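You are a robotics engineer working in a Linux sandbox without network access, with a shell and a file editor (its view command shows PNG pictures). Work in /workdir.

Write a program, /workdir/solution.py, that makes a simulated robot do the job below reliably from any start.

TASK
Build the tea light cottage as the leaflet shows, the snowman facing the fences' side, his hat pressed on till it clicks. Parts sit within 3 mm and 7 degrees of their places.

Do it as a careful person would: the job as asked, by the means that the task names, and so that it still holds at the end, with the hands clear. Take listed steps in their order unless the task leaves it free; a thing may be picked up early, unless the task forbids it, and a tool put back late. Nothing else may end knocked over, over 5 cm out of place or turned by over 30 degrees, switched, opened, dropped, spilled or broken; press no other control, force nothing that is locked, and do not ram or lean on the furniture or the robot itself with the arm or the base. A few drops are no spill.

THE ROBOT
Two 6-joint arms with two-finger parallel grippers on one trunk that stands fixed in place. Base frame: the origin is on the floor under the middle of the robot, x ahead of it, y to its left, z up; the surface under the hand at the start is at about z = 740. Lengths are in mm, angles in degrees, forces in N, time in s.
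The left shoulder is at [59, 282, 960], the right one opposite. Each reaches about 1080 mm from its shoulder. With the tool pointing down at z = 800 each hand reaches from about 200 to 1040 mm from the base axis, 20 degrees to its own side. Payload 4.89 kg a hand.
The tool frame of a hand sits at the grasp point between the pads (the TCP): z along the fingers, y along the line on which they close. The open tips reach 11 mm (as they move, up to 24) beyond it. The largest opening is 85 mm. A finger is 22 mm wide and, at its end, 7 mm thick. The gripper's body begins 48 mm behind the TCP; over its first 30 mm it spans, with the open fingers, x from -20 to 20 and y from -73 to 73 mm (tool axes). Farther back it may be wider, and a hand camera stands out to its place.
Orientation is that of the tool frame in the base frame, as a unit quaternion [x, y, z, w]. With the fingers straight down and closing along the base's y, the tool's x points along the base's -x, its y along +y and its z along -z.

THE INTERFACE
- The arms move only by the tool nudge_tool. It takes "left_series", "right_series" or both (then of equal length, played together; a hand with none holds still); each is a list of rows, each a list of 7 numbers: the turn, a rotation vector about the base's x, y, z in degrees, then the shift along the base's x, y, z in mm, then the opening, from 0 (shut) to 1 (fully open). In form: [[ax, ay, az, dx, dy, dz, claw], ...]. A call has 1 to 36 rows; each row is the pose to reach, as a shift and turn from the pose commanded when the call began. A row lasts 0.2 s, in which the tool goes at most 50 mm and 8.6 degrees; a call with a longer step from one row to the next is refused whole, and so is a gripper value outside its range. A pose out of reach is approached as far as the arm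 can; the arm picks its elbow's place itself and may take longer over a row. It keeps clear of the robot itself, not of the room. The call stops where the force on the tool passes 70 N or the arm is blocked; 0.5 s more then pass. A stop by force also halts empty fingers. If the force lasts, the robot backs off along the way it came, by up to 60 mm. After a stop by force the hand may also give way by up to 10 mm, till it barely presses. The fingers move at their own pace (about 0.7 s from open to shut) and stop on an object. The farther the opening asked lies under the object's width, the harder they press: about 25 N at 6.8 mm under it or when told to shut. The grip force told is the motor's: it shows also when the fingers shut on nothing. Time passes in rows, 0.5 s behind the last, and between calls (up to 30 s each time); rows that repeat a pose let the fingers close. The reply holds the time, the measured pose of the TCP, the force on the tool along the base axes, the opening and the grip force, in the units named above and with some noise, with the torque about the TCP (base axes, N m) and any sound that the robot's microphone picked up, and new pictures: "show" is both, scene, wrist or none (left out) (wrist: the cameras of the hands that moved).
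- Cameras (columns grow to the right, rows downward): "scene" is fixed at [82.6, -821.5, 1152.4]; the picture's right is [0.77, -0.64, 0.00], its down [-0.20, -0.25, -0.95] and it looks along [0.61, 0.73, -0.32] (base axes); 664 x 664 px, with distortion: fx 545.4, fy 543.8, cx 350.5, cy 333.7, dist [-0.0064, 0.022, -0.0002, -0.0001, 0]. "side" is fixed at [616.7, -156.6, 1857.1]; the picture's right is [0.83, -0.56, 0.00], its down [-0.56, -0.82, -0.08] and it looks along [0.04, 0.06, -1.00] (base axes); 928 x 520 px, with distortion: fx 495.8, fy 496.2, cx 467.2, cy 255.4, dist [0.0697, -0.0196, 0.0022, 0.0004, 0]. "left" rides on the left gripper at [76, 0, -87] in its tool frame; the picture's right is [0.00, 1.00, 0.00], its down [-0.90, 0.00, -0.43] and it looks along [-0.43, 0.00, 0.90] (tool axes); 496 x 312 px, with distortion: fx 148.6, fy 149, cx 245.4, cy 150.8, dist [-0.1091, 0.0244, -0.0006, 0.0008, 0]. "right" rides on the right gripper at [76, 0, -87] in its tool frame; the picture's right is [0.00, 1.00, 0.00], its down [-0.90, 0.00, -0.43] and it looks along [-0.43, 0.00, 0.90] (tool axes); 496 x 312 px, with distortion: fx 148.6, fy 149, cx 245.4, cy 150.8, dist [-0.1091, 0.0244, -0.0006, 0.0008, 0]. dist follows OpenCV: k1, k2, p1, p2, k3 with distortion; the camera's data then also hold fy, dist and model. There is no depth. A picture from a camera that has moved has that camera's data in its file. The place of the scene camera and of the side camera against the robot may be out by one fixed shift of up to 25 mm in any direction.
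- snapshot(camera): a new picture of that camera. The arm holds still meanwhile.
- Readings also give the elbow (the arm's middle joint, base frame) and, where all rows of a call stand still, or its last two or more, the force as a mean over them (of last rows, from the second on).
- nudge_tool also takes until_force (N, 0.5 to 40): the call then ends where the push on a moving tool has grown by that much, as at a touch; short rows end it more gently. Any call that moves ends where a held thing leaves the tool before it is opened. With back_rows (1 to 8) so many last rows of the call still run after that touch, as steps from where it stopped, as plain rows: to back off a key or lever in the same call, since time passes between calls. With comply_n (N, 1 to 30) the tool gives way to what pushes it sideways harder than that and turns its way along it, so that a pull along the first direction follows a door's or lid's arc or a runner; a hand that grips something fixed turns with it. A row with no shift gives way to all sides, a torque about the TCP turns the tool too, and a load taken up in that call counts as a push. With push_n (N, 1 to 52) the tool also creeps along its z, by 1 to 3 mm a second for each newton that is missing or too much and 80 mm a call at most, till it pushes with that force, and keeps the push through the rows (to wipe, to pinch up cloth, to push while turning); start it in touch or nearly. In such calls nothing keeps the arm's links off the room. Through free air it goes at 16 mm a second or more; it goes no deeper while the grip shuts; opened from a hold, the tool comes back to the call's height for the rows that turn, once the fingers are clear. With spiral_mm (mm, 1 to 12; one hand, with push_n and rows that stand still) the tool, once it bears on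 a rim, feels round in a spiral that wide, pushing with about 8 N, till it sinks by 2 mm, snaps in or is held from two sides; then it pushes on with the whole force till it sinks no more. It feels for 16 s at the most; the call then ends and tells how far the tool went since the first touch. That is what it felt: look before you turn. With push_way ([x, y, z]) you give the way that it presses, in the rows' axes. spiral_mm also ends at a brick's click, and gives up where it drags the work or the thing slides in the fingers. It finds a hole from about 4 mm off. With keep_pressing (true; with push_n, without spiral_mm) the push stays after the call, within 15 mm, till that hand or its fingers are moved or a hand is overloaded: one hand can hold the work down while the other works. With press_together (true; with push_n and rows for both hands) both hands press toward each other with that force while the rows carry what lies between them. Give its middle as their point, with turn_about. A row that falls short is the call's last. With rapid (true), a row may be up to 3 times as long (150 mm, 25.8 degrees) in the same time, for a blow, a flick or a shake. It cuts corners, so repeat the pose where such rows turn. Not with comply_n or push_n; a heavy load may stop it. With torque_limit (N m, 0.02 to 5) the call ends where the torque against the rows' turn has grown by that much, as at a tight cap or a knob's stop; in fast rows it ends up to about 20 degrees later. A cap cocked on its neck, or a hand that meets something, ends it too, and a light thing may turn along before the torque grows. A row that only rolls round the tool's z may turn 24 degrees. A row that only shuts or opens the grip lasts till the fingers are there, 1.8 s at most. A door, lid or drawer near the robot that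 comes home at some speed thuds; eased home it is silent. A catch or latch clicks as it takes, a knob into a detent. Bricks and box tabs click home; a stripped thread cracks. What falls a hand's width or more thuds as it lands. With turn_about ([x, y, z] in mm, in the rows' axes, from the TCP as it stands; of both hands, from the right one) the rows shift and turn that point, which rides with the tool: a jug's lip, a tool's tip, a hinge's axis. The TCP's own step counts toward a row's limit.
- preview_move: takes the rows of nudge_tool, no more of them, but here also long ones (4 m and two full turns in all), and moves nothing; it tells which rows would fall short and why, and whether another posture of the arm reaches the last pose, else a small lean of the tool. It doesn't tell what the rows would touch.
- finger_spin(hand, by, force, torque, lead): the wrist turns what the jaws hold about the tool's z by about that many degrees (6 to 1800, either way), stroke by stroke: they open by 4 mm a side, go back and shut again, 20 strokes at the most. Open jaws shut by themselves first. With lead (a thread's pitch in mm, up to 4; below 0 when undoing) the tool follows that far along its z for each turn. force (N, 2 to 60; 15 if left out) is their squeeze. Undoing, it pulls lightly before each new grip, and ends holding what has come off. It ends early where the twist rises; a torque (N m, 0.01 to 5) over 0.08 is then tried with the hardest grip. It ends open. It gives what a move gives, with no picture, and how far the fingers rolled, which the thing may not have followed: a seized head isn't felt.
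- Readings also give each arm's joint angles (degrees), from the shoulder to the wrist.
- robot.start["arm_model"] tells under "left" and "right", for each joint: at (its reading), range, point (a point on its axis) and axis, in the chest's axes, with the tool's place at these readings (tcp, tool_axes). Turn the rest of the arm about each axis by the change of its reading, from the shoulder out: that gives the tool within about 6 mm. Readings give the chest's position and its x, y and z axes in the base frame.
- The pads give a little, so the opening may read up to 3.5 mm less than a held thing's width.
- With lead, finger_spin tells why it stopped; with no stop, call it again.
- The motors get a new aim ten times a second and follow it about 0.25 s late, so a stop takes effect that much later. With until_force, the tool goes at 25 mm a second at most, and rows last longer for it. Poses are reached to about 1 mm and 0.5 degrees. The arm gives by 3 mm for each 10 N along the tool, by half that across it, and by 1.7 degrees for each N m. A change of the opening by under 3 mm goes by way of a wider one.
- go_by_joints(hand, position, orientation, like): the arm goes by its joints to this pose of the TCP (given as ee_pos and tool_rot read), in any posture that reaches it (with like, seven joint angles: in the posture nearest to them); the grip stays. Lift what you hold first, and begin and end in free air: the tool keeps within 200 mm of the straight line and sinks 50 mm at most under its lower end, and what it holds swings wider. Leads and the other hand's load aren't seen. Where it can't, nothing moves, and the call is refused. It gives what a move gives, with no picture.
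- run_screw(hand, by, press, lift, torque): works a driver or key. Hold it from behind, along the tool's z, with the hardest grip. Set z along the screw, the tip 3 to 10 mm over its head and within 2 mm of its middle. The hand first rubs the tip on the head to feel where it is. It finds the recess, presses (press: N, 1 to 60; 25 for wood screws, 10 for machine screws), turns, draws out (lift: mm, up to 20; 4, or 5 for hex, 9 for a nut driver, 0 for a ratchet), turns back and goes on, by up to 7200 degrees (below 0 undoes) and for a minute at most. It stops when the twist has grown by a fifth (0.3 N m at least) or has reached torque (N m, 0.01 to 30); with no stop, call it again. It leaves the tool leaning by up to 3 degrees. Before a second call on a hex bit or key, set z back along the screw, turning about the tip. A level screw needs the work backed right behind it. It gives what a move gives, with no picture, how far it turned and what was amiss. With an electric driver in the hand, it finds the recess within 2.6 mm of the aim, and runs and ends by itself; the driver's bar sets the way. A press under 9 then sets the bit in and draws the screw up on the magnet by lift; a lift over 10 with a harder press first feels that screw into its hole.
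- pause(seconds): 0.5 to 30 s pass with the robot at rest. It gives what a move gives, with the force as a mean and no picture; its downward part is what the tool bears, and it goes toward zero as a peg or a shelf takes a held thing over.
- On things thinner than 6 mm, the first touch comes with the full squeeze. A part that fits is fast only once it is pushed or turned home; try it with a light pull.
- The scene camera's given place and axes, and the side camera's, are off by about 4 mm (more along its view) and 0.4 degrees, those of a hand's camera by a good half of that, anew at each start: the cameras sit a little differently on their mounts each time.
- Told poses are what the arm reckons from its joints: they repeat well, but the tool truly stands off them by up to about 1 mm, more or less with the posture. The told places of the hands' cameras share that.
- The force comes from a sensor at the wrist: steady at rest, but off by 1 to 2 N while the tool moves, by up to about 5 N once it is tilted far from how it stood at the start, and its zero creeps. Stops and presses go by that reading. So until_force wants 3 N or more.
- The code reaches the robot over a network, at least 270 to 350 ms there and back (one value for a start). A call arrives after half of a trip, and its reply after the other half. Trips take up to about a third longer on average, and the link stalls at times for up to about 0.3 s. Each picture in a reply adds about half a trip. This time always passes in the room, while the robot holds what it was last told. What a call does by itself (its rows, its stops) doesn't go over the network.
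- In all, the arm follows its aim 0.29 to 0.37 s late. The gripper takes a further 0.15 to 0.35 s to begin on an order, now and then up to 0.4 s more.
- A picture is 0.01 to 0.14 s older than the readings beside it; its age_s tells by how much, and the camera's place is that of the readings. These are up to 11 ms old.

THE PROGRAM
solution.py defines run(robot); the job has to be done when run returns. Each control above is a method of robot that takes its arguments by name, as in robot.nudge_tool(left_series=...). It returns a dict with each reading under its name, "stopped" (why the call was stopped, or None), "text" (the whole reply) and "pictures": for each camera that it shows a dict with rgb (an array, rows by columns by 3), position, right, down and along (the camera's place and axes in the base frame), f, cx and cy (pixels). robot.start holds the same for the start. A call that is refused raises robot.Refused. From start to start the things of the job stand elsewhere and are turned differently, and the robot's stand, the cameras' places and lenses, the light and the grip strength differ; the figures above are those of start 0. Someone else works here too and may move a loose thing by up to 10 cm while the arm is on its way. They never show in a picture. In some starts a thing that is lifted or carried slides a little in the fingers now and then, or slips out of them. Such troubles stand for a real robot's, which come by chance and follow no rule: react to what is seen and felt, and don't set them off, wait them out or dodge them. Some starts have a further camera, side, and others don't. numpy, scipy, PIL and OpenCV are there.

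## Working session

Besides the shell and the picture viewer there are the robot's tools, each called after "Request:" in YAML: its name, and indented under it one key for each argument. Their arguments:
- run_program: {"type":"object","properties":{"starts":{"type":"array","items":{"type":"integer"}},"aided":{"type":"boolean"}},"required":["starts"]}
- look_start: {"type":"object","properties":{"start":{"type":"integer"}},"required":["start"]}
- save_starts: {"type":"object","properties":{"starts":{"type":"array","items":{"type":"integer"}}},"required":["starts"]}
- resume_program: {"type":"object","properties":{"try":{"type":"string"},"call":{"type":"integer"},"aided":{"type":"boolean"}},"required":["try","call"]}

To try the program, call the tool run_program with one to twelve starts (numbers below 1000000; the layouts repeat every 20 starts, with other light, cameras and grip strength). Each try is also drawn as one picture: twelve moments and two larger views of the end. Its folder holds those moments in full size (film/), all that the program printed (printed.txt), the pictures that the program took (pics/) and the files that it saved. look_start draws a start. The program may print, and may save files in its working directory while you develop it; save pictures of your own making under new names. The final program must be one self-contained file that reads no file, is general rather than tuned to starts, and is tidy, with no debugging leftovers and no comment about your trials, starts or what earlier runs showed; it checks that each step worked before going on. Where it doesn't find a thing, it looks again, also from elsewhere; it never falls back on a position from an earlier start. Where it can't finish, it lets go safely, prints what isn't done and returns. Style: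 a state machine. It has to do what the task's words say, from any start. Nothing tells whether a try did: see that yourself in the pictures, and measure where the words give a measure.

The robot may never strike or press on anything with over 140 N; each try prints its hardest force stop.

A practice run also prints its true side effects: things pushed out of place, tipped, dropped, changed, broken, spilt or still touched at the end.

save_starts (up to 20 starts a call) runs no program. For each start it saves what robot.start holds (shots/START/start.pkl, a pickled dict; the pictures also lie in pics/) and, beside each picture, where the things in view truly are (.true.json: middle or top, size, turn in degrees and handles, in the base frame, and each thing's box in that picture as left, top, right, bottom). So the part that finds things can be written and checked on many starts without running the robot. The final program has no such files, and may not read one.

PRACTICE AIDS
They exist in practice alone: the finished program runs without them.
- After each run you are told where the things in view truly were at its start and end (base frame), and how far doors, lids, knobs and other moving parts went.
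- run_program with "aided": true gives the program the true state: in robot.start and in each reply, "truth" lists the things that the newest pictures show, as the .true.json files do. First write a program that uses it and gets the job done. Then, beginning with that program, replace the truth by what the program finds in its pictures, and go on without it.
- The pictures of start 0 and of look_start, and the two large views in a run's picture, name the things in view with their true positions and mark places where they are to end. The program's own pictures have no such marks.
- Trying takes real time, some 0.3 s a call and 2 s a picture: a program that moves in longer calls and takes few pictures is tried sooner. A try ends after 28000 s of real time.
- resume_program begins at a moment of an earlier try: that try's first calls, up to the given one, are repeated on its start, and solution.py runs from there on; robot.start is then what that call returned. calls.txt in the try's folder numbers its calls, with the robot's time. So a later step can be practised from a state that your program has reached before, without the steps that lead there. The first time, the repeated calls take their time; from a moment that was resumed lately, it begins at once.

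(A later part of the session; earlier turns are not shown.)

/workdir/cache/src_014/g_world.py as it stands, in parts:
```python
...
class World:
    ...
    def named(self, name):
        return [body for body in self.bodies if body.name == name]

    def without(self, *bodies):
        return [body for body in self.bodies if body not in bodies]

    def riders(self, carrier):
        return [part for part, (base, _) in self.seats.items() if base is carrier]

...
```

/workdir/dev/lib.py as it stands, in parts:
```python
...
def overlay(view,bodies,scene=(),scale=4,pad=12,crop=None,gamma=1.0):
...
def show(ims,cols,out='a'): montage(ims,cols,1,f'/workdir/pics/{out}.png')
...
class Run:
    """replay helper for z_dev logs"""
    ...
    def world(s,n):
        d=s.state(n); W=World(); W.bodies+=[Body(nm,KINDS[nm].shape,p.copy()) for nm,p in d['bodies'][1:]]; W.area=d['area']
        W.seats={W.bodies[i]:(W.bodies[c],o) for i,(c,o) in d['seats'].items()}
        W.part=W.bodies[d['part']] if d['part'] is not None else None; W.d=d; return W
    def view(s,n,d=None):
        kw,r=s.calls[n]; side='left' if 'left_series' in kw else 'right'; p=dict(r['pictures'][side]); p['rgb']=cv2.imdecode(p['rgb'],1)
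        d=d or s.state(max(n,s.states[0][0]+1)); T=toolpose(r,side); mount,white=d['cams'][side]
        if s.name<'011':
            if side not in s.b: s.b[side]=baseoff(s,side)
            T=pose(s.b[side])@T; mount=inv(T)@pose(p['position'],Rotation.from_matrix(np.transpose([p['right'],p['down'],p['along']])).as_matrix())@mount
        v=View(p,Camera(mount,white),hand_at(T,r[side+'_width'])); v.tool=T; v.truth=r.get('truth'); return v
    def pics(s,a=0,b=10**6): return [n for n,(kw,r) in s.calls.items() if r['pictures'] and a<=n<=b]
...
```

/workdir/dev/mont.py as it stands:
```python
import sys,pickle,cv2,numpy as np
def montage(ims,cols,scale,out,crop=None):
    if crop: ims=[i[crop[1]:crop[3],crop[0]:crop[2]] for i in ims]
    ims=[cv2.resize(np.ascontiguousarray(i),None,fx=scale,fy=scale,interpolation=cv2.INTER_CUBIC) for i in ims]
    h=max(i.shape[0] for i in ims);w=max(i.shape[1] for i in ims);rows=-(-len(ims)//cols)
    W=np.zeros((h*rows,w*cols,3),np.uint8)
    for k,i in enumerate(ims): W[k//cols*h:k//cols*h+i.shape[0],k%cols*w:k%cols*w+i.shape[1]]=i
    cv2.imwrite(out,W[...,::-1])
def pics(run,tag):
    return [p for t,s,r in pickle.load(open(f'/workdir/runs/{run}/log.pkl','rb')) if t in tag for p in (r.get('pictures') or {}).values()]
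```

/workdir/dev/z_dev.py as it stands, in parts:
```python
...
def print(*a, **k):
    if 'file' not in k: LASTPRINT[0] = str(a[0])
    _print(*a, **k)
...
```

Request:
run_program:
  starts: [3,9,10,11,12,13,15,16,18,19]
  aided: true

```text
start 3: the simulator could not run this start; take another

start 9: the program ran to its end; ended at 1516 s after 422 calls; force stops 0; side effects: none; picture: runs/014_start9/film.png
truly, at the start (base frame, mm): cottage plinth middle [479.0, -40.0, 752.0], turned 154.0 degrees; battery tea light middle [463.0, -499.0, 757.0], turned 75.0 degrees; grooved corner post middle [533.0, 342.0, 789.0], turned -92.0 degrees; grooved corner post middle [530.0, 280.0, 789.0], turned -92.0 degrees; grooved corner post middle [528.0, 218.0, 789.0], turned -92.0 degrees; grooved corner post middle [525.0, 156.0, 789.0], turned -92.0 degrees; door gable middle [692.0, 182.0, 807.0], turned -92.0 degrees; window gable middle [696.0, 302.0, 807.0], turned -92.0 degrees; cottage side wall middle [617.0, 185.0, 785.0], turned -92.0 degrees; standing fir middle [722.0, -245.0, 796.0], turned -90.0 degrees; picket fence middle [602.0, -245.0, 768.0], turned -90.0 degrees; cottage side wall middle [621.0, 305.0, 785.0], turned -92.0 degrees; standing fir middle [662.0, -245.0, 796.0], turned -90.0 degrees; picket fence middle [547.0, -245.0, 768.0], turned -90.0 degrees; gingham roof middle [671.0, -453.0, 791.0], turned 62.0 degrees; red chimney middle [504.0, -397.0, 770.0], turned -105.0 degrees
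truly, at the end (base frame, mm): cottage plinth middle [479.0, -40.0, 752.0], turned 154.0 degrees; battery tea light middle [469.0, -60.0, 777.0], turned 68.0 degrees; grooved corner post middle [527.0, -44.0, 792.0], turned 154.0 degrees; grooved corner post middle [446.0, -5.0, 792.0], turned -117.0 degrees; grooved corner post middle [411.0, -77.0, 792.0], turned -26.0 degrees; grooved corner post middle [492.0, -116.0, 792.0], turned 64.0 degrees; door gable middle [487.0, -25.0, 821.0], turned -26.0 degrees; window gable middle [452.0, -97.0, 821.0], turned -26.0 degrees; cottage side wall middle [429.0, -40.0, 799.0], turned -116.0 degrees; standing fir middle [369.0, -37.0, 799.0], turned -26.0 degrees; picket fence middle [431.0, 61.0, 772.0], turned -26.0 degrees; cottage side wall middle [509.0, -80.0, 799.0], turned -116.0 degrees; standing fir middle [549.0, -125.0, 799.0], turned -26.0 degrees; picket fence middle [589.0, -16.0, 772.0], turned -26.0 degrees; gingham roof middle [470.0, -60.0, 869.0], turned 154.0 degrees; red chimney middle [470.0, -60.0, 915.0], turned -116.0 degrees
Step 10: the snowman lies otherwise than it seemed.
Step 16: the plinth had to be found anew.
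Step 16: the plinth had to be found anew.
Step 16: the plinth had to be found anew.
Step 16: the plinth had to be found anew.
The cottage is built.

start 10: the program ran to its end; ended at 1627 s after 432 calls; force stops 0; side effects: none; picture: runs/014_start10/film.png
truly, at the start (base frame, mm): cottage plinth middle [616.0, -33.0, 752.0], turned -175.0 degrees; battery tea light middle [428.0, -434.0, 757.0], turned -148.0 degrees; grooved corner post middle [514.0, 363.0, 789.0], turned -81.0 degrees; grooved corner post middle [524.0, 302.0, 789.0], turned -81.0 degrees; grooved corner post middle [534.0, 240.0, 789.0], turned -81.0 degrees; grooved corner post middle [545.0, 179.0, 789.0], turned -81.0 degrees; door gable middle [702.0, 239.0, 807.0], turned -81.0 degrees; window gable middle [682.0, 357.0, 807.0], turned -81.0 degrees; cottage side wall middle [628.0, 227.0, 785.0], turned -81.0 degrees; standing fir middle [726.0, -250.0, 796.0], turned -90.0 degrees; picket fence middle [606.0, -250.0, 768.0], turned -90.0 degrees; cottage side wall middle [608.0, 345.0, 785.0], turned -81.0 degrees; standing fir middle [666.0, -250.0, 796.0], turned -90.0 degrees; picket fence middle [551.0, -250.0, 768.0], turned -90.0 degrees; gingham roof middle [736.0, -445.0, 791.0], turned -90.0 degrees; red chimney middle [540.0, -389.0, 770.0], turned 174.0 degrees
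truly, at the end (base frame, mm): cottage plinth middle [616.0, -33.0, 752.0], turned -175.0 degrees; battery tea light middle [618.0, -56.0, 777.0], turned -152.0 degrees; grooved corner post middle [659.0, -11.0, 792.0], turned -175.0 degrees; grooved corner post middle [570.0, -20.0, 792.0], turned -85.0 degrees; grooved corner post middle [577.0, -100.0, 792.0], turned 5.0 degrees; grooved corner post middle [667.0, -91.0, 792.0], turned 96.0 degrees; door gable middle [614.0, -16.0, 821.0], turned 6.0 degrees; window gable middle [622.0, -96.0, 821.0], turned -174.0 degrees; cottage side wall middle [574.0, -59.0, 799.0], turned -84.0 degrees; standing fir middle [521.0, -88.0, 799.0], turned -174.0 degrees; picket fence middle [606.0, -250.0, 768.0], turned -90.0 degrees; cottage side wall middle [663.0, -51.0, 799.0], turned -84.0 degrees; standing fir middle [720.0, -68.0, 799.0], turned 6.0 degrees; picket fence middle [401.0, 140.0, 763.0], turned 59.0 degrees; gingham roof middle [618.0, -55.0, 869.0], turned -174.0 degrees; red chimney middle [618.0, -55.0, 915.0], turned -174.0 degrees
Step 11: the fingers did not close on the hat.
Step 11: the fingers did not close on the hat.
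Step 11: nothing carries the hat.
Step 11: nothing carries the hat.
Step 11: nothing carries the hat.
Step 16: the plinth had to be found anew.
Step 16: the plinth had to be found anew.
Step 16: the plinth had to be found anew.
Step 16: the plinth had to be found anew.
Step 16: the plinth had to be found anew.
Step 16: the plinth had to be found anew.
Step 16: the plinth had to be found anew.
Step 16: the plinth had to be found anew.
Not done: fence, fence.

start 11: the simulator could not run this start; take another

start 12: the program ran to its end; ended at 329 s after 71 calls; force stops 0; side effects: none; picture: runs/014_start12/film.png
truly, at the start (base frame, mm): cottage plinth middle [559.0, 15.0, 752.0], turned 7.0 degrees; battery tea light middle [549.0, -378.0, 773.0], turned 55.0 degrees; grooved corner post middle [547.0, 382.0, 789.0], turned -83.0 degrees; grooved corner post middle [555.0, 321.0, 789.0], turned -83.0 degrees; grooved corner post middle [563.0, 259.0, 789.0], turned -83.0 degrees; grooved corner post middle [570.0, 198.0, 789.0], turned -83.0 degrees; door gable middle [730.0, 251.0, 807.0], turned -83.0 degrees; window gable middle [715.0, 370.0, 807.0], turned -83.0 degrees; cottage side wall middle [656.0, 242.0, 785.0], turned -83.0 degrees; standing fir middle [776.0, -200.0, 796.0], turned -90.0 degrees; picket fence middle [656.0, -200.0, 768.0], turned -90.0 degrees; cottage side wall middle [640.0, 361.0, 785.0], turned -83.0 degrees; standing fir middle [716.0, -200.0, 796.0], turned -90.0 degrees; picket fence middle [601.0, -200.0, 768.0], turned -90.0 degrees; gingham roof middle [737.0, -397.0, 791.0], turned 90.0 degrees; red chimney middle [818.0, -274.0, 754.0], turned 113.0 degrees
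truly, at the end (base frame, mm): cottage plinth middle [559.0, 15.0, 752.0], turned 7.0 degrees; battery tea light middle [368.0, 239.0, 757.0], turned 150.0 degrees; grooved corner post middle [547.0, 382.0, 789.0], turned -83.0 degrees; grooved corner post middle [555.0, 321.0, 789.0], turned -83.0 degrees; grooved corner post middle [563.0, 259.0, 789.0], turned -83.0 degrees; grooved corner post middle [570.0, 198.0, 789.0], turned -83.0 degrees; door gable middle [730.0, 251.0, 807.0], turned -83.0 degrees; window gable middle [715.0, 370.0, 807.0], turned -83.0 degrees; cottage side wall middle [656.0, 242.0, 785.0], turned -83.0 degrees; standing fir middle [776.0, -200.0, 796.0], turned -90.0 degrees; picket fence middle [656.0, -200.0, 768.0], turned -90.0 degrees; cottage side wall middle [640.0, 361.0, 785.0], turned -83.0 degrees; standing fir middle [716.0, -200.0, 796.0], turned -90.0 degrees; picket fence middle [601.0, -200.0, 768.0], turned -90.0 degrees; gingham roof middle [737.0, -397.0, 791.0], turned 90.0 degrees; red chimney middle [818.0, -274.0, 754.0], turned 113.0 degrees
Step 1: the fingers did not close on the tea light.
Step 1: the tea light lies otherwise than it seemed.
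Step 1: the tea light is not in its place.
Step 1: the fingers did not close on the tea light.
Step 1: a move was refused (row 1 steps farther than a row can; nothing moved).
Step 1: there is no way to look at the tea light.
Step 1: the left arm finds no free way.
Step 1: there is no way to look at the tea light.
Not done: tea light, post, post, post, post, window gable, door gable, side wall, side wall, snowman, hat, roof, chimney, fir, fir, fence, fence.

start 13: the program ran to its end; ended at 1331 s after 372 calls; force stops 0; side effects: none; picture: runs/014_start13/film.png
truly, at the start (base frame, mm): cottage plinth middle [618.0, -36.0, 752.0], turned -180.0 degrees; battery tea light middle [409.0, -425.0, 757.0], turned -48.0 degrees; grooved corner post middle [494.0, 361.0, 789.0], turned -74.0 degrees; grooved corner post middle [512.0, 302.0, 789.0], turned -74.0 degrees; grooved corner post middle [529.0, 242.0, 789.0], turned -74.0 degrees; grooved corner post middle [546.0, 182.0, 789.0], turned -74.0 degrees; door gable middle [696.0, 260.0, 807.0], turned -74.0 degrees; window gable middle [662.0, 376.0, 807.0], turned -74.0 degrees; cottage side wall middle [624.0, 239.0, 785.0], turned -74.0 degrees; standing fir middle [726.0, -250.0, 796.0], turned -90.0 degrees; picket fence middle [606.0, -250.0, 768.0], turned -90.0 degrees; cottage side wall middle [590.0, 355.0, 785.0], turned -74.0 degrees; standing fir middle [666.0, -250.0, 796.0], turned -90.0 degrees; picket fence middle [551.0, -250.0, 768.0], turned -90.0 degrees; gingham roof middle [654.0, -457.0, 791.0], turned 65.0 degrees; red chimney middle [480.0, -381.0, 770.0], turned 150.0 degrees
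truly, at the end (base frame, mm): cottage plinth middle [618.0, -36.0, 752.0], turned -180.0 degrees; battery tea light middle [618.0, -59.0, 777.0], turned -48.0 degrees; grooved corner post middle [663.0, -18.0, 792.0], turned -180.0 degrees; grooved corner post middle [573.0, -19.0, 792.0], turned -90.0 degrees; grooved corner post middle [573.0, -99.0, 792.0], turned 1.0 degrees; grooved corner post middle [664.0, -98.0, 792.0], turned 90.0 degrees; door gable middle [618.0, -18.0, 821.0], turned 1.0 degrees; window gable middle [619.0, -99.0, 821.0], turned -179.0 degrees; cottage side wall middle [573.0, -59.0, 799.0], turned -89.0 degrees; standing fir middle [518.0, -82.0, 799.0], turned -179.0 degrees; picket fence middle [400.0, 0.0, 763.0], turned 129.0 degrees; cottage side wall middle [664.0, -58.0, 799.0], turned -89.0 degrees; standing fir middle [718.0, -80.0, 799.0], turned 1.0 degrees; picket fence middle [400.0, 120.0, 763.0], turned -122.0 degrees; gingham roof middle [619.0, -59.0, 869.0], turned 1.0 degrees; red chimney middle [618.0, -59.0, 915.0], turned -179.0 degrees
Step 16: the plinth had to be found anew.
Step 16: the plinth had to be found anew.
Step 16: the plinth had to be found anew.
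Step 16: the fingers did not close on the fence.
Step 16: the fingers did not close on the fence.
Step 16: the fingers did not close on the fence.
Step 16: the plinth had to be found anew.
Step 16: the plinth had to be found anew.
Not done: fence, fence.

start 15: the program ran to its end; ended at 1437 s after 414 calls; force stops 0; side effects: none; picture: runs/014_start15/film.png
truly, at the start (base frame, mm): cottage plinth middle [657.0, -28.0, 752.0], turned -96.0 degrees; battery tea light middle [406.0, -326.0, 757.0], turned 165.0 degrees; grooved corner post middle [534.0, 371.0, 789.0], turned -95.0 degrees; grooved corner post middle [528.0, 309.0, 789.0], turned -95.0 degrees; grooved corner post middle [523.0, 248.0, 789.0], turned -95.0 degrees; grooved corner post middle [518.0, 186.0, 789.0], turned -95.0 degrees; door gable middle [685.0, 205.0, 807.0], turned -95.0 degrees; window gable middle [695.0, 324.0, 807.0], turned -95.0 degrees; cottage side wall middle [610.0, 211.0, 785.0], turned -95.0 degrees; standing fir middle [726.0, -250.0, 796.0], turned -90.0 degrees; picket fence middle [606.0, -250.0, 768.0], turned -90.0 degrees; cottage side wall middle [620.0, 331.0, 785.0], turned -95.0 degrees; standing fir middle [666.0, -250.0, 796.0], turned -90.0 degrees; picket fence middle [551.0, -250.0, 768.0], turned -90.0 degrees; gingham roof middle [680.0, -457.0, 800.0], turned -19.0 degrees; red chimney middle [550.0, -528.0, 754.0], turned -76.0 degrees
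truly, at the end (base frame, mm): cottage plinth middle [657.0, -28.0, 752.0], turned -96.0 degrees; battery tea light middle [679.0, -30.0, 777.0], turned 161.0 degrees; grooved corner post middle [644.0, 19.0, 792.0], turned -96.0 degrees; grooved corner post middle [634.0, -71.0, 792.0], turned -7.0 degrees; grooved corner post middle [714.0, -79.0, 792.0], turned 84.0 degrees; grooved corner post middle [723.0, 11.0, 792.0], turned 173.0 degrees; door gable middle [639.0, -26.0, 821.0], turned -96.0 degrees; window gable middle [719.0, -34.0, 821.0], turned -96.0 degrees; cottage side wall middle [684.0, 15.0, 799.0], turned -6.0 degrees; standing fir middle [692.0, -132.0, 799.0], turned 85.0 degrees; picket fence middle [578.0, -108.0, 772.0], turned -95.0 degrees; cottage side wall middle [674.0, -75.0, 799.0], turned 174.0 degrees; standing fir middle [712.0, 67.0, 799.0], turned -96.0 degrees; picket fence middle [597.0, 68.0, 772.0], turned -95.0 degrees; gingham roof middle [680.0, -30.0, 869.0], turned 84.0 degrees; red chimney middle [680.0, -30.0, 915.0], turned -95.0 degrees
Step 5: the post has slipped.
Step 5: the plinth had to be found anew.
Step 5: the post is not in its place.
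Step 8: the side wall has slipped.
Step 8: stopped in row 1 (left hand): the held thing left the tool; the commanded pose is now the measured one.
Step 9: there is no way to grip the side wall.
Step 9: the side wall has slipped.
Step 9: stopped in row 1 (left hand): the held thing left the tool; the commanded pose is now the measured one.
Step 12: the fingers did not close on the roof.
Step 12: the roof lies otherwise than it seemed.
The cottage is built.

start 16: the program ran to its end; ended at 1089 s after 308 calls; force stops 0; side effects: none; picture: runs/014_start16/film.png
truly, at the start (base frame, mm): cottage plinth middle [628.0, -17.0, 752.0], turned -95.0 degrees; battery tea light middle [467.0, -509.0, 757.0], turned 121.0 degrees; grooved corner post middle [532.0, 378.0, 789.0], turned -94.0 degrees; grooved corner post middle [527.0, 317.0, 789.0], turned -94.0 degrees; grooved corner post middle [523.0, 255.0, 789.0], turned -94.0 degrees; grooved corner post middle [518.0, 193.0, 789.0], turned -94.0 degrees; door gable middle [685.0, 213.0, 807.0], turned -94.0 degrees; window gable middle [694.0, 333.0, 807.0], turned -94.0 degrees; cottage side wall middle [610.0, 219.0, 785.0], turned -94.0 degrees; standing fir middle [726.0, -250.0, 796.0], turned -90.0 degrees; picket fence middle [606.0, -250.0, 768.0], turned -90.0 degrees; cottage side wall middle [619.0, 339.0, 785.0], turned -94.0 degrees; standing fir middle [666.0, -250.0, 796.0], turned -90.0 degrees; picket fence middle [551.0, -250.0, 768.0], turned -90.0 degrees; gingham roof middle [709.0, -454.0, 791.0], turned 164.0 degrees; red chimney middle [501.0, -174.0, 754.0], turned 98.0 degrees
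truly, at the end (base frame, mm): cottage plinth middle [628.0, -17.0, 752.0], turned -95.0 degrees; battery tea light middle [650.0, -19.0, 777.0], turned 126.0 degrees; grooved corner post middle [685.0, -68.0, 792.0], turned 85.0 degrees; grooved corner post middle [694.0, 22.0, 792.0], turned 174.0 degrees; grooved corner post middle [605.0, -60.0, 792.0], turned -5.0 degrees; grooved corner post middle [614.0, 30.0, 792.0], turned -96.0 degrees; door gable middle [610.0, -15.0, 821.0], turned -95.0 degrees; window gable middle [689.0, -23.0, 821.0], turned -95.0 degrees; cottage side wall middle [645.0, -64.0, 799.0], turned -5.0 degrees; standing fir middle [663.0, -121.0, 799.0], turned 84.0 degrees; picket fence middle [550.0, -98.0, 772.0], turned -95.0 degrees; cottage side wall middle [654.0, 26.0, 799.0], turned -5.0 degrees; standing fir middle [682.0, 79.0, 799.0], turned -95.0 degrees; picket fence middle [566.0, 78.0, 772.0], turned -95.0 degrees; gingham roof middle [650.0, -19.0, 869.0], turned -95.0 degrees; red chimney middle [650.0, -19.0, 915.0], turned 84.0 degrees
Step 2: there is no way to look at the post.
Step 3: there is no way to look at the post.
The cottage is built.

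start 18: the simulator could not run this start; take another

start 19: the simulator could not run this start; take another
```

```bash
cd /workdir; ls runs | grep 014; python3 dev/brief.py 014_start9 014_start10 014_start12; tail -n1 runs/014*/dev.txt
```

```text
014_start10
014_start11
014_start12
014_start13
014_start15
014_start16
014_start18
014_start19
014_start3
014_start9
##### 014_start9

c21  0 tea light right 1.5  w38 L[0 0.1 -0.3] L[0 0.1 0] (-0.1,0.3,0.2|3) (-0.2,0.2,0.2|6) P d0.8 a1.0 sh0.70
c36  1 post left 1.3  w20 L[-0.2 0.3 -0.2] L[-0.2 0.3 -0.2] (0,-0.4,-1.1|6) P d0.9 a0.9 sh0.60
c53  2 post left 1.1  w20 L[-0.2 0.1 0] L[-0.1 0.1 0] (0.1,0.5,-0.3|6) P d0.6 a0.7 sh0.73
c68  3 post left 1.3  w20 L[-0.2 0.2 -0.1] L[-0.2 0.2 -0.1] (0.4,0.2,9.5|3) (0.2,0.2,-0.3|6) P d0.4 a0.1 sh0.56
c84  4 post right 1.5  w20 L[-0.2 0.1 0] L[-0.1 0 0.1] (0.2,-0.5,10|3) (0.5,-0.3,-0.2|6) P d0.3 a0.4 sh0.66
c103  5 window gable left 1.5  w6 L[-0.2 0.1 -0.4] L[0 0.1 -0.1] (0.3,0,1|6) P d1.5 a0.3 sh0.87
c121  6 door gable left 1.5  w6 L[0 0.1 -0.4] L[0.2 0.1 -0.5] (-0.3,-0.3,72.6|3) L[1 0.2 -0.8] L[0.1 0 -0.1] (-0.1,-0.2,72.6|3) L[0.1 0 -0.2] L[0.2 0 -0.2] (-0.7,-0.4,73|3) (-0.7,-0.4,72.6|5) (-0.3,-0.3,1.4|6) P d0.8 a0.5 sh0.89
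c149  7 side wall left 1.4  w6 L[-0.1 0.2 -0.1] L[-0.2 0.2 0.1] (-0.4,0.1,0.5|6) P d0.7 a0.7 sh0.85
c165  8 side wall left 1.3  w6 L[-0.1 0.1 -0.5] L[-0.2 0.1 -0.8] (0,0.5,0.6|6) P d0.7 a0.7 sh0.84
c181  9 snowman left 2.6
    c184 recover->CHOOSE 0s Step 10: the snowman lies otherwise than it seemed.
c184  9 snowman right 7.5 final False  l103 s44 w32 L[-0.6 0.2 0.6] L[-0.4 0.2 0.6] (1,0.5,-0.7|6) P d1.0 a2.0 sh0.86
c204  9 snowman right 2.5  s15 w32 L[-0.1 0.2 -0.3] L[-0.1 0.1 -0.3] (0,0,-0.7|6) P d0.6 a1.8 sh0.66
c225  10 hat right 1.6  w18 L[-0.1 0 -0.4] L[0 0 -0.2] <snap> (-0.3,0.3,-0.5|6) P d0.9 a0.9 sh0.69
c242  11 roof right 1.4  l7 s7 w14 L[-0.3 0.1 0.7] L[-0.2 0.1 0.6] (-0.5,-0.3,0.9|6) P d1.3 a0.4 sh0.92
c260  12 chimney right 1.0  w24 L[0 0.1 -0.6] L[0 0.1 -0.6] (0.1,0.9,1.8|6) P d0.5 a0.8 sh0.78
c275  13 fir right 1.4  w8.0 L[0 0.1 -0.1] L[0 0.1 -0.1] (-0.3,-0.3,-1.8|6) P d1.0 a0.6 sh0.77
c290  14 fir right 1.4  w8.0 L[0 0.1 -0.1] L[0 0.1 0] (-0.4,-0.2,-1.3|6) P d1.0 a0.5 sh0.79
c307  15 fence right 1.9  w6 L[0.1 0.2 0] L[0.1 0.2 0]
    c318 recover->CARRY 0s Step 16: the plinth had to be found anew. L[0.1 0.2 0] L[0.1 0.2 0.4]
    c322 recover->CARRY 0s Step 16: the plinth had to be found anew. L[0.1 0.2 0] L[0 0.2 0.5]
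    c326 recover->SET_DOWN 0s Step 16: the plinth had to be found anew.
    c330 set_down->SEARCH 0s
    c336 search->CHOOSE 3s
c336  15 fence left 2.1  w6 L[0 0.2 -0.4] L[0 0.3 -0.5] (-0.3,0,11.8|3) (-0.4,0,11.8|5) (-0.5,0,11.7|8) L[0 0.3 -0.5] (0.9,0,10.8|3) (1.3,0.1,10.5|5) (1.3,0.1,10.4|8) L[0 0.3 -0.5] (0,0.3,11.7|3) (-0.1,0.3,11.7|5) (-0.3,0.3,11.6|8) L[0 0.3 -0.5] (0.1,-0.9,11.5|3) (0,-0.8,11.5|5) (0,-0.8,11.5|8) L[0 0.3 -0.5] (0.3,0.3,11.7|3) (0.2,0.4,11.7|5) (0.2,0.4,11.6|8) L[0 0.3 -0.5]
    c377 recover->CARRY 0s Step 16: the plinth had to be found anew. L[0 0.2 -0.4] L[0 0.3 -0.5] (0.3,0.2,11.9|3) (0.3,0.3,11.9|5) (0,0.4,11.8|8) L[0 0.3 -0.6] (-0.1,-0.8,11.9|3) (-0.2,-0.7,11.8|5) (-0.2,-0.7,11.8|8) L[0 0.3 -0.6] (1.3,0.3,10.7|3) (1.4,0.2,10.6|5) (1.5,0.1,0.9|6) P d0.7 a1.2 sh0.76
c399  16 fence right 2.9  w6 L[0 0.1 -0.7] L[0 0.1 -0.7] (0.1,0.1,-0.1|6) P d0.7 a1.4 sh0.81 real 3166s cpu 177s
##### 014_start10

c21  0 tea light right 1.6  w38 L[0.1 0.1 -0.7] L[0.1 0.1 -0.4] (-0.2,-0.1,0.3|3) (-0.2,0,0.3|6) P d0.7 a0.3 sh0.68
c36  1 post left 1.4  w20 L[-0.1 0.1 0] L[0 0.1 0.1] (0.3,0.2,-1.2|6) P d0.7 a1.7 sh0.62
c53  2 post left 1.2  w20 L[-0.2 0.2 -0.1] L[-0.1 0.2 0] (0,-0.5,-0.8|6) P d0.7 a0.6 sh0.71
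c68  3 post left 1.4  w20 L[-0.2 0.1 -0.1] L[-0.1 0 0] (-0.4,-0.8,-0.4|6) P d0.2 a1.3 sh0.48
c83  4 post left 1.7  w20 L[-0.2 0.1 0.1] L[-0.1 0.1 0] (0.1,-0.9,0.1|6) P d0.3 a1.0 sh0.50
c99  5 window gable left 1.5  w6 L[-0.1 0.1 -0.2] L[0.1 0.1 -0.3] (-0.5,0.1,0.9|6) P d0.9 a0.2 sh0.87
c116  6 door gable left 1.6  w6 L[-0.2 0.2 9.5] L[0.1 0.1 8.3] (-0.6,-1,64.3|6) (-0.3,-0.9,-7.7|13) P d0.7 a0.7 sh0.86
c133  7 side wall left 1.5  w6 L[-0.1 0.1 -0.1] L[0 0.1 -0.4] (0,-0.5,0.7|6) P d0.5 a1.4 sh0.82
c149  8 side wall left 1.4  w6 L[-0.1 0.1 0] L[0.1 0.1 0] (0,0.3,0.1|6) P d0.6 a1.1 sh0.84
    c170 search->CHOOSE 3s
c170  9 snowman left 9.9 final False  l90 s31 w23 L[-0.2 0.1 -0.1] L[-0.2 0.4 -0.1] (0.5,0.4,9.8|3) (0.3,0.4,9.3|5) (0.6,0.4,0.3|6) P d0.4 a81.6 False sh0.87 P d0.5 a2.1 sh0.86
c199  10 hat right 3.3  l14 s5 w18
    c210 recover->CHOOSE 0s Step 11: the fingers did not close on the hat.
c210  10 hat right 3.5  w18
    c219 recover->CHOOSE 0s Step 11: the fingers did not close on the hat.
c219  10 hat right 2.4  l18 s4 w18 L[2.3 0 8.4] L[2.3 0 8.5]
    c232 recover->CARRY 0s Step 11: nothing carries the hat. L[2.4 0 8.3] L[2.3 0 8.4]
    c238 recover->CARRY 0s Step 11: nothing carries the hat. L[2.4 0 8.3] L[2.4 0 8.6]
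    c244 recover->SET_DOWN 0s Step 11: nothing carries the hat.
    c249 set_down->SEARCH 0s
    c255 search->CHOOSE 2s
c255  10 hat left 4.0 final False  l107 s2 w18 L[-0.1 0 0.8] L[0 0 0.6] (1.3,0.6,0.7|3) (1.3,0.6,0.8|6) P d2.4 a1.7 sh0.24
c270  10 hat left 9.3  l100 s40 w18 L[-0.1 0 0] L[-0.5 0 -0.3] <snap> (0.5,-0.1,0.8|6) P d0.9 a0.1 sh0.65
c288  11 roof right 1.6  l7 s7 w14 L[-0.6 0.2 1.1] L[-0.5 0.2 1.1] (0,0.3,1.2|6) P d0.8 a0.5 sh0.92
c306  12 chimney right 1.2  w24 L[-0.1 0.2 -0.3] L[0 0.2 -0.4] (-0.1,-0.7,1.3|6) P d1.0 a1.1 sh0.82
c321  13 fir right 2.3  s15 w8.0 L[-0.1 0.1 0.2] L[-0.1 0.1 0.1] (-0.2,0.5,-2.3|6) P d0.8 a0.8 sh0.84
c337  14 fir right 1.5  w8.0 L[-0.1 0.2 0] L[-0.1 0.2 0] (0.2,-0.1,-1.1|6) P d0.9 a1.2 sh0.78
c352  15 fence right 2.1  w6 L[-0.1 0.2 -0.6] L[-0.1 0.2 -0.6]
    c364 recover->CARRY 0s Step 16: the plinth had to be found anew. L[-0.1 0.2 -0.5] L[-0.1 0.2 -0.6]
    c368 recover->CARRY 0s Step 16: the plinth had to be found anew. L[-0.1 0.2 -0.5] L[-0.1 0.2 -0.5]
    c372 recover->SET_DOWN 0s Step 16: the plinth had to be found anew.
    c376 set_down->SEARCH 0s
    c382 search->CHOOSE 2s
c382  15 fence left 1.8  w6 L[-0.1 0.1 -0.4] L[0 0.1 -0.3]
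    c393 recover->CARRY 0s Step 16: the plinth had to be found anew. L[0 0.1 -0.7] L[0 0.1 -0.5]
    c397 recover->CARRY 0s Step 16: the plinth had to be found anew. L[-0.1 0.1 -0.5] L[0 0.1 -0.6]
    c401 recover->SET_DOWN 0s Step 16: the plinth had to be found anew.
    c405 set_down->SEARCH 0s
    c408 search->CHOOSE 3s
c408  15 fence right 3.5  w6 L[0 0.2 -0.8] L[0 0.2 -0.6]
    c422 recover->CARRY 0s Step 16: the plinth had to be found anew. L[0.1 0.2 -0.7] L[0 0.2 -0.5]
    c426 recover->SET_DOWN 0s Step 16: the plinth had to be found anew.
    c430 set_down->FINISH 0s real 3192s cpu 217s
##### 014_start12

c21  0 tea light right 1.7  w38
    c29 recover->CHOOSE 0s Step 1: the fingers did not close on the tea light.
c29  0 tea light right 2.1
    c31 recover->CHOOSE 0s Step 1: the tea light lies otherwise than it seemed.
c31  0 tea light right 4.0 final False  l150 s15 w38 L[-0.2 0 0.2] L[-3.3 0 3.2] (1.3,0,0.1|3) (1.3,-0.2,0.1|6) P d2.6 a4.1 False sh0.59 P d5.2 a5.2 False sh0.59
    c51 recover->CHOOSE 0s Step 1: the tea light is not in its place.
c51  0 tea light right 9.0  l135 s16 w38
    c61 recover->CHOOSE 0s Step 1: the fingers did not close on the tea light.
c61  0 tea light left 2.6 final False
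    c62 recover->CHOOSE 0s Step 1: a move was refused (row 1 steps farther than a row can; nothing moved).
c62  0 tea light left 3.2 final False
    c63 recover->CHOOSE 0s Step 1: there is no way to look at the tea light.
c63  0 tea light left 4.2 final False  l158 s23 w38
    c67 recover->CHOOSE 0s Step 1: the left arm finds no free way.
c67  0 tea light left 5.4 final False
    c68 recover->FINISH 0s Step 1: there is no way to look at the tea light. real 1293s cpu 176s
==> runs/014_start10/dev.txt <==
real 3192s cpu 217s

==> runs/014_start11/dev.txt <==
    best leaflet sh0.14 g360 [788.7  -0.5 740. ] l0 5s

==> runs/014_start12/dev.txt <==
real 1293s cpu 176s

==> runs/014_start13/dev.txt <==
real 2859s cpu 212s

==> runs/014_start15/dev.txt <==
real 2958s cpu 181s

==> runs/014_start16/dev.txt <==
real 2406s cpu 135s

==> runs/014_start18/dev.txt <==
    best leaflet sh0.05 g185 [785.5 -43.9 740. ] l0 5s

==> runs/014_start19/dev.txt <==
    best hat sh0.90 g148 [720.  -26.7 740. ] l0 3s

==> runs/014_start3/dev.txt <==
    best roof sh0.72 g946 [ 816.3 -235.   813.5] l0 5s

==> runs/014_start9/dev.txt <==
real 3166s cpu 177s
```

```bash
cd /workdir; python3 dev/brief.py 014_start13 014_start15 014_start16; dmesg 2>/dev/null | tail -5; grep -h "track" runs/014_start{9,10,13,15,16}/dev.txt | awk '{print $2,$3,$NF}' | sort | uniq -c | sort -k2,3 | awk '{printf "%s %s %s x%s; ",$2,$3,$4,$1}'
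```

```text
##### 014_start13

c21  0 tea light right 1.6  w38 L[0 0 -0.9] L[0 0 -0.4] (0.2,0.3,0.4|6) P d0.8 a0.8 sh0.73
c36  1 post left 1.4  w20 L[-0.3 0.1 -0.6] L[-0.1 0.2 -0.7] (-0.4,-0.3,-0.9|6) P d0.8 a1.0 sh0.64
c53  2 post left 1.2  w20 L[-0.2 0.2 0.2] L[-0.1 0.2 0.3] (-0.3,0.3,8.8|3) (0.1,0.6,-0.7|6) P d0.5 a0.7 sh0.75
c69  3 post left 1.4  w20 L[-0.1 0.1 0.1] L[-0.1 0.1 0.1] (-0.1,0.3,0|6) P d0.6 a0.7 sh0.56
c84  4 post left 1.7  w20 L[-0.1 0 0.5] L[-0.2 0.1 0.5] (0.3,-0.1,-0.2|6) P d0.5 a0.3 sh0.55
c100  5 window gable left 1.5  w6 L[0 0 -1.7] L[0.1 0 -0.6] (-0.9,-0.4,1.3|6) P d0.9 a0.2 sh0.90
c117  6 door gable left 1.6  w6 L[-0.1 0 7.4] L[0.1 0 -0.3] (-0.3,-0.5,72.8|3) (-0.4,-0.6,72.6|5) L[0.4 0 -0.5] L[0.1 0 -0.1] (0.6,0.7,1|6) P d1.0 a0.4 sh0.90
c139  7 side wall left 1.4  w6 L[-0.2 0.1 -0.1] L[-0.1 0.1 -0.1] (0.7,1.3,0.6|6) P d0.6 a0.8 sh0.84
c156  8 side wall left 1.4  w6 L[-0.2 0.1 -0.1] L[-0.1 0.1 -0.4] (-0.1,0.2,-0.2|6) P d0.9 a0.5 sh0.85
c172  9 snowman right 2.4  s15 w32 L[-0.1 0.1 0] L[-0.1 0.1 0] (-0.1,-0.2,-0.5|6) P d0.5 a1.9 sh0.72
c194  10 hat right 1.6  w18 L[0 0.1 0] L[0 0.1 0.1] <snap> (0.2,0.5,-0.1|6) P d0.8 a1.0 sh0.59
c209  11 roof right 1.5  l7 s7 w14 L[0 0 1] L[0.1 0 1] (0.7,-0.3,0.8|6) P d1.5 a0.3 sh0.92
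c225  12 chimney right 1.2  w24 L[-0.1 0.1 -0.6] L[-0.1 0.1 -0.7] (-0.3,0.2,2.3|6) (-0.6,-0.8,2|13) P d1.1 a1.5 sh0.81
c241  13 fir right 2.2  s15 w8.0 L[0 0 0.1] L[0 0.1 0.1] (0.2,-0.3,-2.1|6) P d0.6 a0.8 sh0.85
c257  14 fir right 1.5  w8.0 L[0 0.1 0] L[0 0.1 0.1] (0.5,0.1,-1.3|6) P d0.8 a0.8 sh0.80
c272  15 fence right 2.1  w6 L[-0.1 0.1 -0.7] L[-0.1 0.1 -0.7]
    c284 recover->CARRY 0s Step 16: the plinth had to be found anew. L[-0.1 0.1 -0.7] L[-0.1 0.1 -0.7] (0,0.2,11.8|3) (0,0.2,11.8|5) (0,0.2,11.8|8) L[-0.1 0.1 -0.7] (-0.6,-0.7,11.9|3) (-0.6,-0.7,11.8|5) (-0.5,-0.6,11.8|8) L[-0.1 0.1 -0.7]
    c300 recover->CARRY 0s Step 16: the plinth had to be found anew. L[-0.1 0.1 -0.7] L[-0.1 0.1 -0.7] (-0.3,0.8,12.1|3) (-0.2,0.8,12.1|5) (-0.2,0.7,12.1|8) L[-0.1 0.1 -0.6]
    c310 recover->SET_DOWN 0s Step 16: the plinth had to be found anew.
    c314 set_down->SEARCH 0s
    c320 search->CHOOSE 3s
c320  15 fence right 11.7 final False  l180 s60 w66
    c330 recover->CHOOSE 0s Step 16: the fingers did not close on the fence.
c330  15 fence right 12.7 final False  l180 s60 w66
    c338 recover->CHOOSE 0s Step 16: the fingers did not close on the fence.
c338  15 fence right 13.9 final False  l180 s60 w66
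    c346 recover->CHOOSE 0s Step 16: the fingers did not close on the fence.
c346  15 fence left 2.4  w6 L[0 0.1 0.1] L[-0.1 0.1 0.3]
    c361 recover->CARRY 0s Step 16: the plinth had to be found anew. L[0 0.1 0.1] L[0 0.1 0.2]
    c365 recover->SET_DOWN 0s Step 16: the plinth had to be found anew.
    c369 set_down->FINISH 0s real 2859s cpu 212s
##### 014_start15

c21  0 tea light right 1.7  w38 L[0.1 0.1 0.2] L[0.1 0.1 0.9] (-0.1,-0.1,-0.1|3) (-0.2,-0.1,-0.2|6) P d0.8 a0.4 sh0.71
c36  1 post left 1.2  w20 L[-0.2 0.2 -0.2] L[-0.2 0.1 -0.3] (0.3,0.1,-0.9|6) P d1.0 a0.7 sh0.69
c53  2 post left 1.4  w20 L[-0.2 0.1 -0.3] L[-0.1 0.1 -0.4] (-0.2,-0.4,-0.5|6) P d0.8 a0.6 sh0.64
c68  3 post left 1.6  w20 L[-0.3 0.3 -0.4] L[-0.1 0.3 -0.3] (0.7,-0.3,0.4|6) P d0.3 a0.5 sh0.54
c84  4 post left 1.6  w20
    c92 recover->SEARCH 0s Step 5: the post has slipped.
    c95 search->CHOOSE 3s
c95  4 post right 2.6 final False  l90 w20 L[-0.3 0.5 1.1] L[-0.4 0.4 1.4] (-1.1,-1.7,-0.5|3) (-1,-1.7,-0.6|6) P d1.6 a1.7 sh0.47
c114  4 post right 6.8  l90 s30 w20 L[0 0.4 0.2] L[0 0 0]
    c126 recover->CARRY 0s Step 5: the plinth had to be found anew. L[0 0.4 0.2] L[0 0 0] (-0.1,-0.1,-0.8|6) P d2.1 a90.1 False sh0.21 P d1.4 a90.1 False sh0.41
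    c138 recover->CHOOSE 0s Step 5: the post is not in its place.
c138  4 post left 1.6  w20 L[-0.2 0.1 -0.1] L[-0.2 0.1 0] (0.2,-0.5,0|6) P d0.6 a1.0 sh0.56
c156  5 window gable left 1.5  w6 L[-0.1 0.1 0] L[-0.1 0.1 -0.1] (-0.8,0.2,1.2|6) P d0.9 a1.0 sh0.93
c172  6 door gable left 1.4  w6 L[0 0.1 -0.3] L[0 0.1 -0.5] (-0.4,0.1,0.9|6) P d0.8 a0.9 sh0.93
c188  7 side wall left 1.5  w6
    c195 recover->SEARCH 0s Step 8: the side wall has slipped.
    c196 recover->CHOOSE 0s Step 8: stopped in row 1 (left hand): the held thing left the tool; the commanded pose is now the measured one.
c196  7 side wall left 1.5  w6 L[0 0.1 0] L[0.1 0.2 0] (0.3,0.7,0.2|6) P d0.6 a0.4 sh0.83
    c217 search->CHOOSE 2s
    c217 recover->CHOOSE 0s Step 9: there is no way to grip the side wall.
    c223 search->CHOOSE 3s
c223  8 side wall left 1.5  w6
    c230 recover->SEARCH 0s Step 9: the side wall has slipped.
    c231 recover->CHOOSE 0s Step 9: stopped in row 1 (left hand): the held thing left the tool; the commanded pose is now the measured one.
    c235 search->CHOOSE 3s
c235  8 side wall left 1.5  w6 L[0 0.1 0.2] L[0.1 0.1 0.1] (0.3,-0.9,-0.6|6) P d1.0 a0.4 sh0.85
c252  9 snowman right 2.7  s15 w32 L[-0.1 0.2 0] L[-0.1 0.1 0] (0,0.6,8.9|3) (-0.2,0.6,-0.6|6) P d0.4 a2.9 sh0.79
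c276  10 hat right 1.7  w18 L[-0.1 0 0.2] L[-0.1 0.1 0.1] <snap> (-0.5,0.5,-0.2|6) P d0.9 a0.7 sh0.71
c291  11 roof right 1.5  w14
    c299 recover->CHOOSE 0s Step 12: the fingers did not close on the roof.
c299  11 roof right 2.1
    c302 recover->CHOOSE 0s Step 12: the roof lies otherwise than it seemed.
c302  11 roof right 3.1  w14 L[0.1 0.1 5.2] L[0 0.1 5.3] (0.3,-0.8,1.2|6) P d1.0 a0.3 sh0.92
c319  12 chimney right 1.3  w24 L[-0.1 0.1 -0.4] L[0 0.1 -0.5] (0.3,-0.4,12.6|3) (0,-0.4,1.9|6) P d0.5 a1.5 sh0.81
c336  13 fir right 1.6  w8.0 L[-0.1 0 -0.1] L[-0.1 0 -0.4] (-0.1,0.3,-1.6|6) P d1.4 a0.9 sh0.77
c352  14 fir right 1.6  w8.0 L[0 0 0.2] L[0 0 0.1] (-0.8,0.3,8.3|3) (-1,0.2,-1.6|6) P d1.1 a0.7 sh0.83
c369  15 fence right 1.8  w6 L[0 0.2 0.4] L[0 0.2 0.1] (0.2,-0.3,9.4|3) (0.2,-0.5,9.4|5) (0.2,-0.5,-0.4|6) P d0.5 a1.1 sh0.77
c386  16 fence right 2.7  w6 L[0.2 0.1 7.2] L[0.1 0.1 7.7] (1.1,-0.3,12.4|3) (1.1,-0.4,12.4|5) (1.1,-0.6,12.4|8) L[0.3 0.2 9.6] (0.9,-0.2,10.6|3) (-0.2,-0.3,0.2|6) P d0.7 a1.6 sh0.77 real 2958s cpu 181s
##### 014_start16

c21  0 tea light right 1.7  w38 L[0.1 0 -1.1] L[-0.1 0 -0.3] (-0.1,0.3,0.6|3) (-0.2,0.4,0.6|6) P d0.9 a0.6 sh0.71
c37  1 post left 1.2
    c39 recover->CHOOSE 0s Step 2: there is no way to look at the post.
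c39  1 post right 1.5  w20 L[-0.2 0.1 -0.1] L[-0.2 0.1 -0.1] (0,0.2,9.1|3) (-0.3,0.3,-0.8|6) P d0.6 a0.5 sh0.50
c56  2 post left 1.4
    c58 recover->CHOOSE 0s Step 3: there is no way to look at the post.
c58  2 post right 1.6  w20 L[-0.2 0 0.1] L[-0.2 0.1 0] (0.7,-0.3,9.1|3) (0.3,-0.3,-0.8|6) P d0.5 a0.8 sh0.66
c75  3 post left 1.6  w20 L[-0.2 0.1 -1.4] L[-0.1 0.1 -1.3] (0.5,-0.1,1.2|6) P d0.5 a0.5 sh0.57
c91  4 post left 1.5  w20 L[-0.3 0.1 0] L[-0.1 0.2 -0.1] (-0.1,-0.2,9.7|3) (-0.3,-0.2,-0.3|6) P d0.2 a0.7 sh0.60
c106  5 window gable left 1.5  w6 L[-0.1 0.1 -0.2] L[0.1 0.1 -0.2] (-0.3,0,1.4|6) P d1.1 a0.5 sh0.94
c122  6 door gable left 1.4  w6 L[-0.1 0.1 -0.7] L[0.1 0.1 -0.9] (0.3,0.5,0.7|6) P d1.1 a0.4 sh0.93
c138  7 side wall left 1.4  w6 L[-0.1 0.1 0.3] L[0.1 0.1 -0.1] (-0.1,0,0.8|6) P d0.2 a0.5 sh0.85
c154  8 side wall left 1.6  w6 L[-0.1 0.1 0.5] L[0 0.1 -2.2] (0.1,0,2.1|6) (0.1,-0.2,2.1|13) P d0.7 a1.0 sh0.86
c171  9 snowman right 2.6  s15 w32 L[-0.4 0.1 0.5] L[-0.3 0.1 0.2] (-0.2,0.6,-0.6|6) P d0.4 a1.0 sh0.64
c192  10 hat right 1.6  w18 L[-0.1 0 -0.2] L[-0.1 0 -0.2] <snap> (0.1,-0.1,-0.1|6) P d0.6 a0.9 sh0.79
c207  11 roof right 1.6  l7 s7 w14 L[0 0.1 0.4] L[-0.1 0.1 0.4] (-0.2,0.5,1.1|6) P d0.7 a0.2 sh0.91
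c224  12 chimney right 1.3  w24 L[-0.1 0.1 -0.5] L[0 0.1 -0.5] (0.4,-0.2,1|6) P d1.1 a0.6 sh0.78
c239  13 fir right 1.5  w8.0 L[0.1 0 -0.4] L[0.1 0 -0.1] (-0.2,0.5,-2|6) P d1.7 a0.6 sh0.77
c255  14 fir right 1.6  w8.0 L[0 0 0] L[0 0 -0.1] (-0.1,-0.4,-1.2|6) P d0.9 a0.7 sh0.81
c271  15 fence right 1.8  w6 L[-0.1 0.1 -0.4] L[0 0.1 -0.6] (0.1,0.1,10|3) (-0.2,0.1,0.1|6) P d0.5 a1.1 sh0.75
c287  16 fence right 2.7  w6 L[-0.1 0.1 -0.3] L[-0.1 0.1 -0.3] (0.2,0.3,-0.9|6) P d0.6 a1.1 sh0.76 real 2406s cpu 135s
large tray q0.84 x1; large tray q0.85 x1; large tray q0.83 x2; large tray q0.86 x2; plinth False q0.02 x1; plinth False q0.07 x1; plinth False q0.08 x1; plinth False q0.11 x1; plinth False q0.14 x1; plinth False q0.16 x1; plinth False q0.18 x1; plinth False q0.19 x1; plinth False q0.23 x1; plinth False q0.04 x2; plinth False q0.10 x2; plinth False q0.15 x2; plinth False q0.03 x3; plinth True q0.54 x1; plinth True q0.55 x1; plinth True q0.58 x1; plinth True q0.63 x1; plinth True q0.65 x1; plinth True q0.73 x1; plinth True q0.75 x1; plinth True q0.79 x1; plinth True q0.82 x1; plinth True q0.93 x1; plinth True q0.95 x1; plinth True q0.61 x2; plinth True q0.62 x2; plinth True q0.68 x2; plinth True q0.69 x2; plinth True q0.71 x2; plinth True q0.72 x2; plinth True q0.77 x2; plinth True q0.78 x2; plinth True q0.80 x2; plinth True q0.86 x2; plinth True q0.50 x3; plinth True q0.64 x3; plinth True q0.66 x3; plinth True q0.70 x3; plinth True q0.74 x3; plinth True q0.83 x3; plinth True q0.90 x3; plinth True q0.51 x4; plinth True q0.52 x4; plinth True q0.59 x4; plinth True q0.60 x4; plinth True q0.67 x4; plinth True q0.76 x4; plinth True q0.56 x5; plinth True q0.57 x5; small tray q0.76 x1; small tray q0.80 x1; small tray q0.81 x1; small tray q0.82 x1; small tray q0.83 x1; small tray q0.84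 x1; small tray q0.89 x1; small tray q0.91 x1; small tray q0.85 x2; small tray q0.86 x2; 
```

```bash
cd /workdir; sed -n '/=== 15 fence/,$p' runs/014_start10/dev.txt | head -40; cd dev; export OMP_NUM_THREADS=1 OPENBLAS_NUM_THREADS=1; cat > t55.py <<'E'
from lib import *
R=Run('014_start10'); ims=[]
for n in R.pics(355,364)+R.pics(388,391):
    W=R.world(n); v=R.view(n); pl=W.named('plinth')[0]
    ims.append(overlay(v,[pl,*W.riders(pl)],W.without(W.part),scale=1.5,crop=(0,0,496,312))); print(n)
show(ims[-9:],3)
E
python3 t55.py
```

```text
c352 choose->LOOK 0s === 15 fence right cost 2.1 final True
    settle fence sh0.41 [ 550.2 -250.1  746.1] 90 l0
    best fence sh0.26 g12 [ 519.3 -247.3  759. ] l90 1s
    settle fence sh0.25 [ 519.1 -248.2  759. ] -93 l90
c354 look->PICK 2s [ 550.2 -250.1  746.1] l0 [err [-0.8 -0.1  0.6] yaw -0 tilt 0/0] slant 0 w6
c359 pick->CARRY 0s w 6.0
    load foot[-0.1  0.2 -0.6] rot[ 0.  -0.   0.3] [err [-0.4 -0.1  0.7] yaw -0 tilt 0/0]
    track plinth True d[ 0.5  0.7 -1.3] -0.1 q0.59
    load foot[-0.1  0.2 -0.6] rot[ 0.  -0.   0.4] [err [-0.3  0.1  0.3] yaw -0 tilt 0/0]
    best plinth sh0.23 g1226 [640.6  -7.9 760. ] l0 3s
    track plinth False d[0. 0. 0.] -0.0 q0.07
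    track plinth True d[-0.2 -0.4  1.2] 0.1 q0.69
c364 recover->CARRY 0s Step 16: the plinth had to be found anew.
    load foot[-0.1  0.2 -0.5] rot[ 0.  -0.   0.3] [err [-0.7  0.1  0.2] yaw -1 tilt 0/0]
    track plinth True d[ 0.6  0.3 -1.4] -0.1 q0.60
    load foot[-0.1  0.2 -0.6] rot[ 0.  -0.   0.4] [err [-0.5 -0.6  1.2] yaw -1 tilt 0/0]
    best plinth sh0.20 g1111 [634.4  -2.4 760. ] l0 5s
    track plinth False d[0. 0. 0.] 0.0 q0.03
    track plinth True d[-0.5 -0.5  1.4] 0.2 q0.68
c368 recover->CARRY 0s Step 16: the plinth had to be found anew.
    load foot[-0.1  0.2 -0.5] rot[ 0.  -0.   0.3] [err [-0.1  0.3  0.3] yaw -1 tilt 0/0]
    track plinth True d[ 0.3  0.4 -1.2] -0.1 q0.60
    load foot[-0.1  0.2 -0.5] rot[ 0.  -0.   0.4] [err [-0.4  0.1  0.3] yaw -1 tilt 0/0]
    best plinth sh0.21 g1119 [634.6  -5.3 760. ] l0 3s
    track plinth False d[0. 0. 0.] 0.0 q0.03
    track plinth True d[-0.5 -0.2  1.4] 0.2 q0.71
c372 recover->SET_DOWN 0s Step 16: the plinth had to be found anew.
    c374 [4] z785.6 F[-0.1, 0.0, -0.7] T[0.0, -0.05, -0.02] w6.0 F-STOP 
c376 set_down->SEARCH 0s 
    best fence sh0.70 g90 [400.3 140.2 740. ] l0 2s
c382 search->CHOOSE 2s 
c382 choose->LOOK 0s === 15 fence left cost 1.8 final True
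    settle fence sh0.75 [400.  140.3 739.9] 59 l0
c384 look->PICK 0s [400.  140.3 739.9] l0 [err [-1.   0.3 -0.6] yaw 0 tilt 0/0] slant 0 w6
c389 pick->CARRY 0s w 6.0
    load foot[-0.1  0.1 -0.4] rot[-0.  -0.   0.2] [err [-0.4  0.3  0.1] yaw -0 tilt 1/1]
    track plinth True d[ 0.2  0.3 -1.3] -0.2 q0.56
    load foot[-0.   0.1 -0.3] rot[ 0.  -0.   0.3] [err [-0.3 -0.4 -0.4] yaw -1 tilt 0/0]
    best plinth sh0.23 g876 [617.6 -61.5 760. ] l0 3s
    track plinth False d[0. 0. 0.] -0.0 q0.19
361
362
363
364
390
391
```

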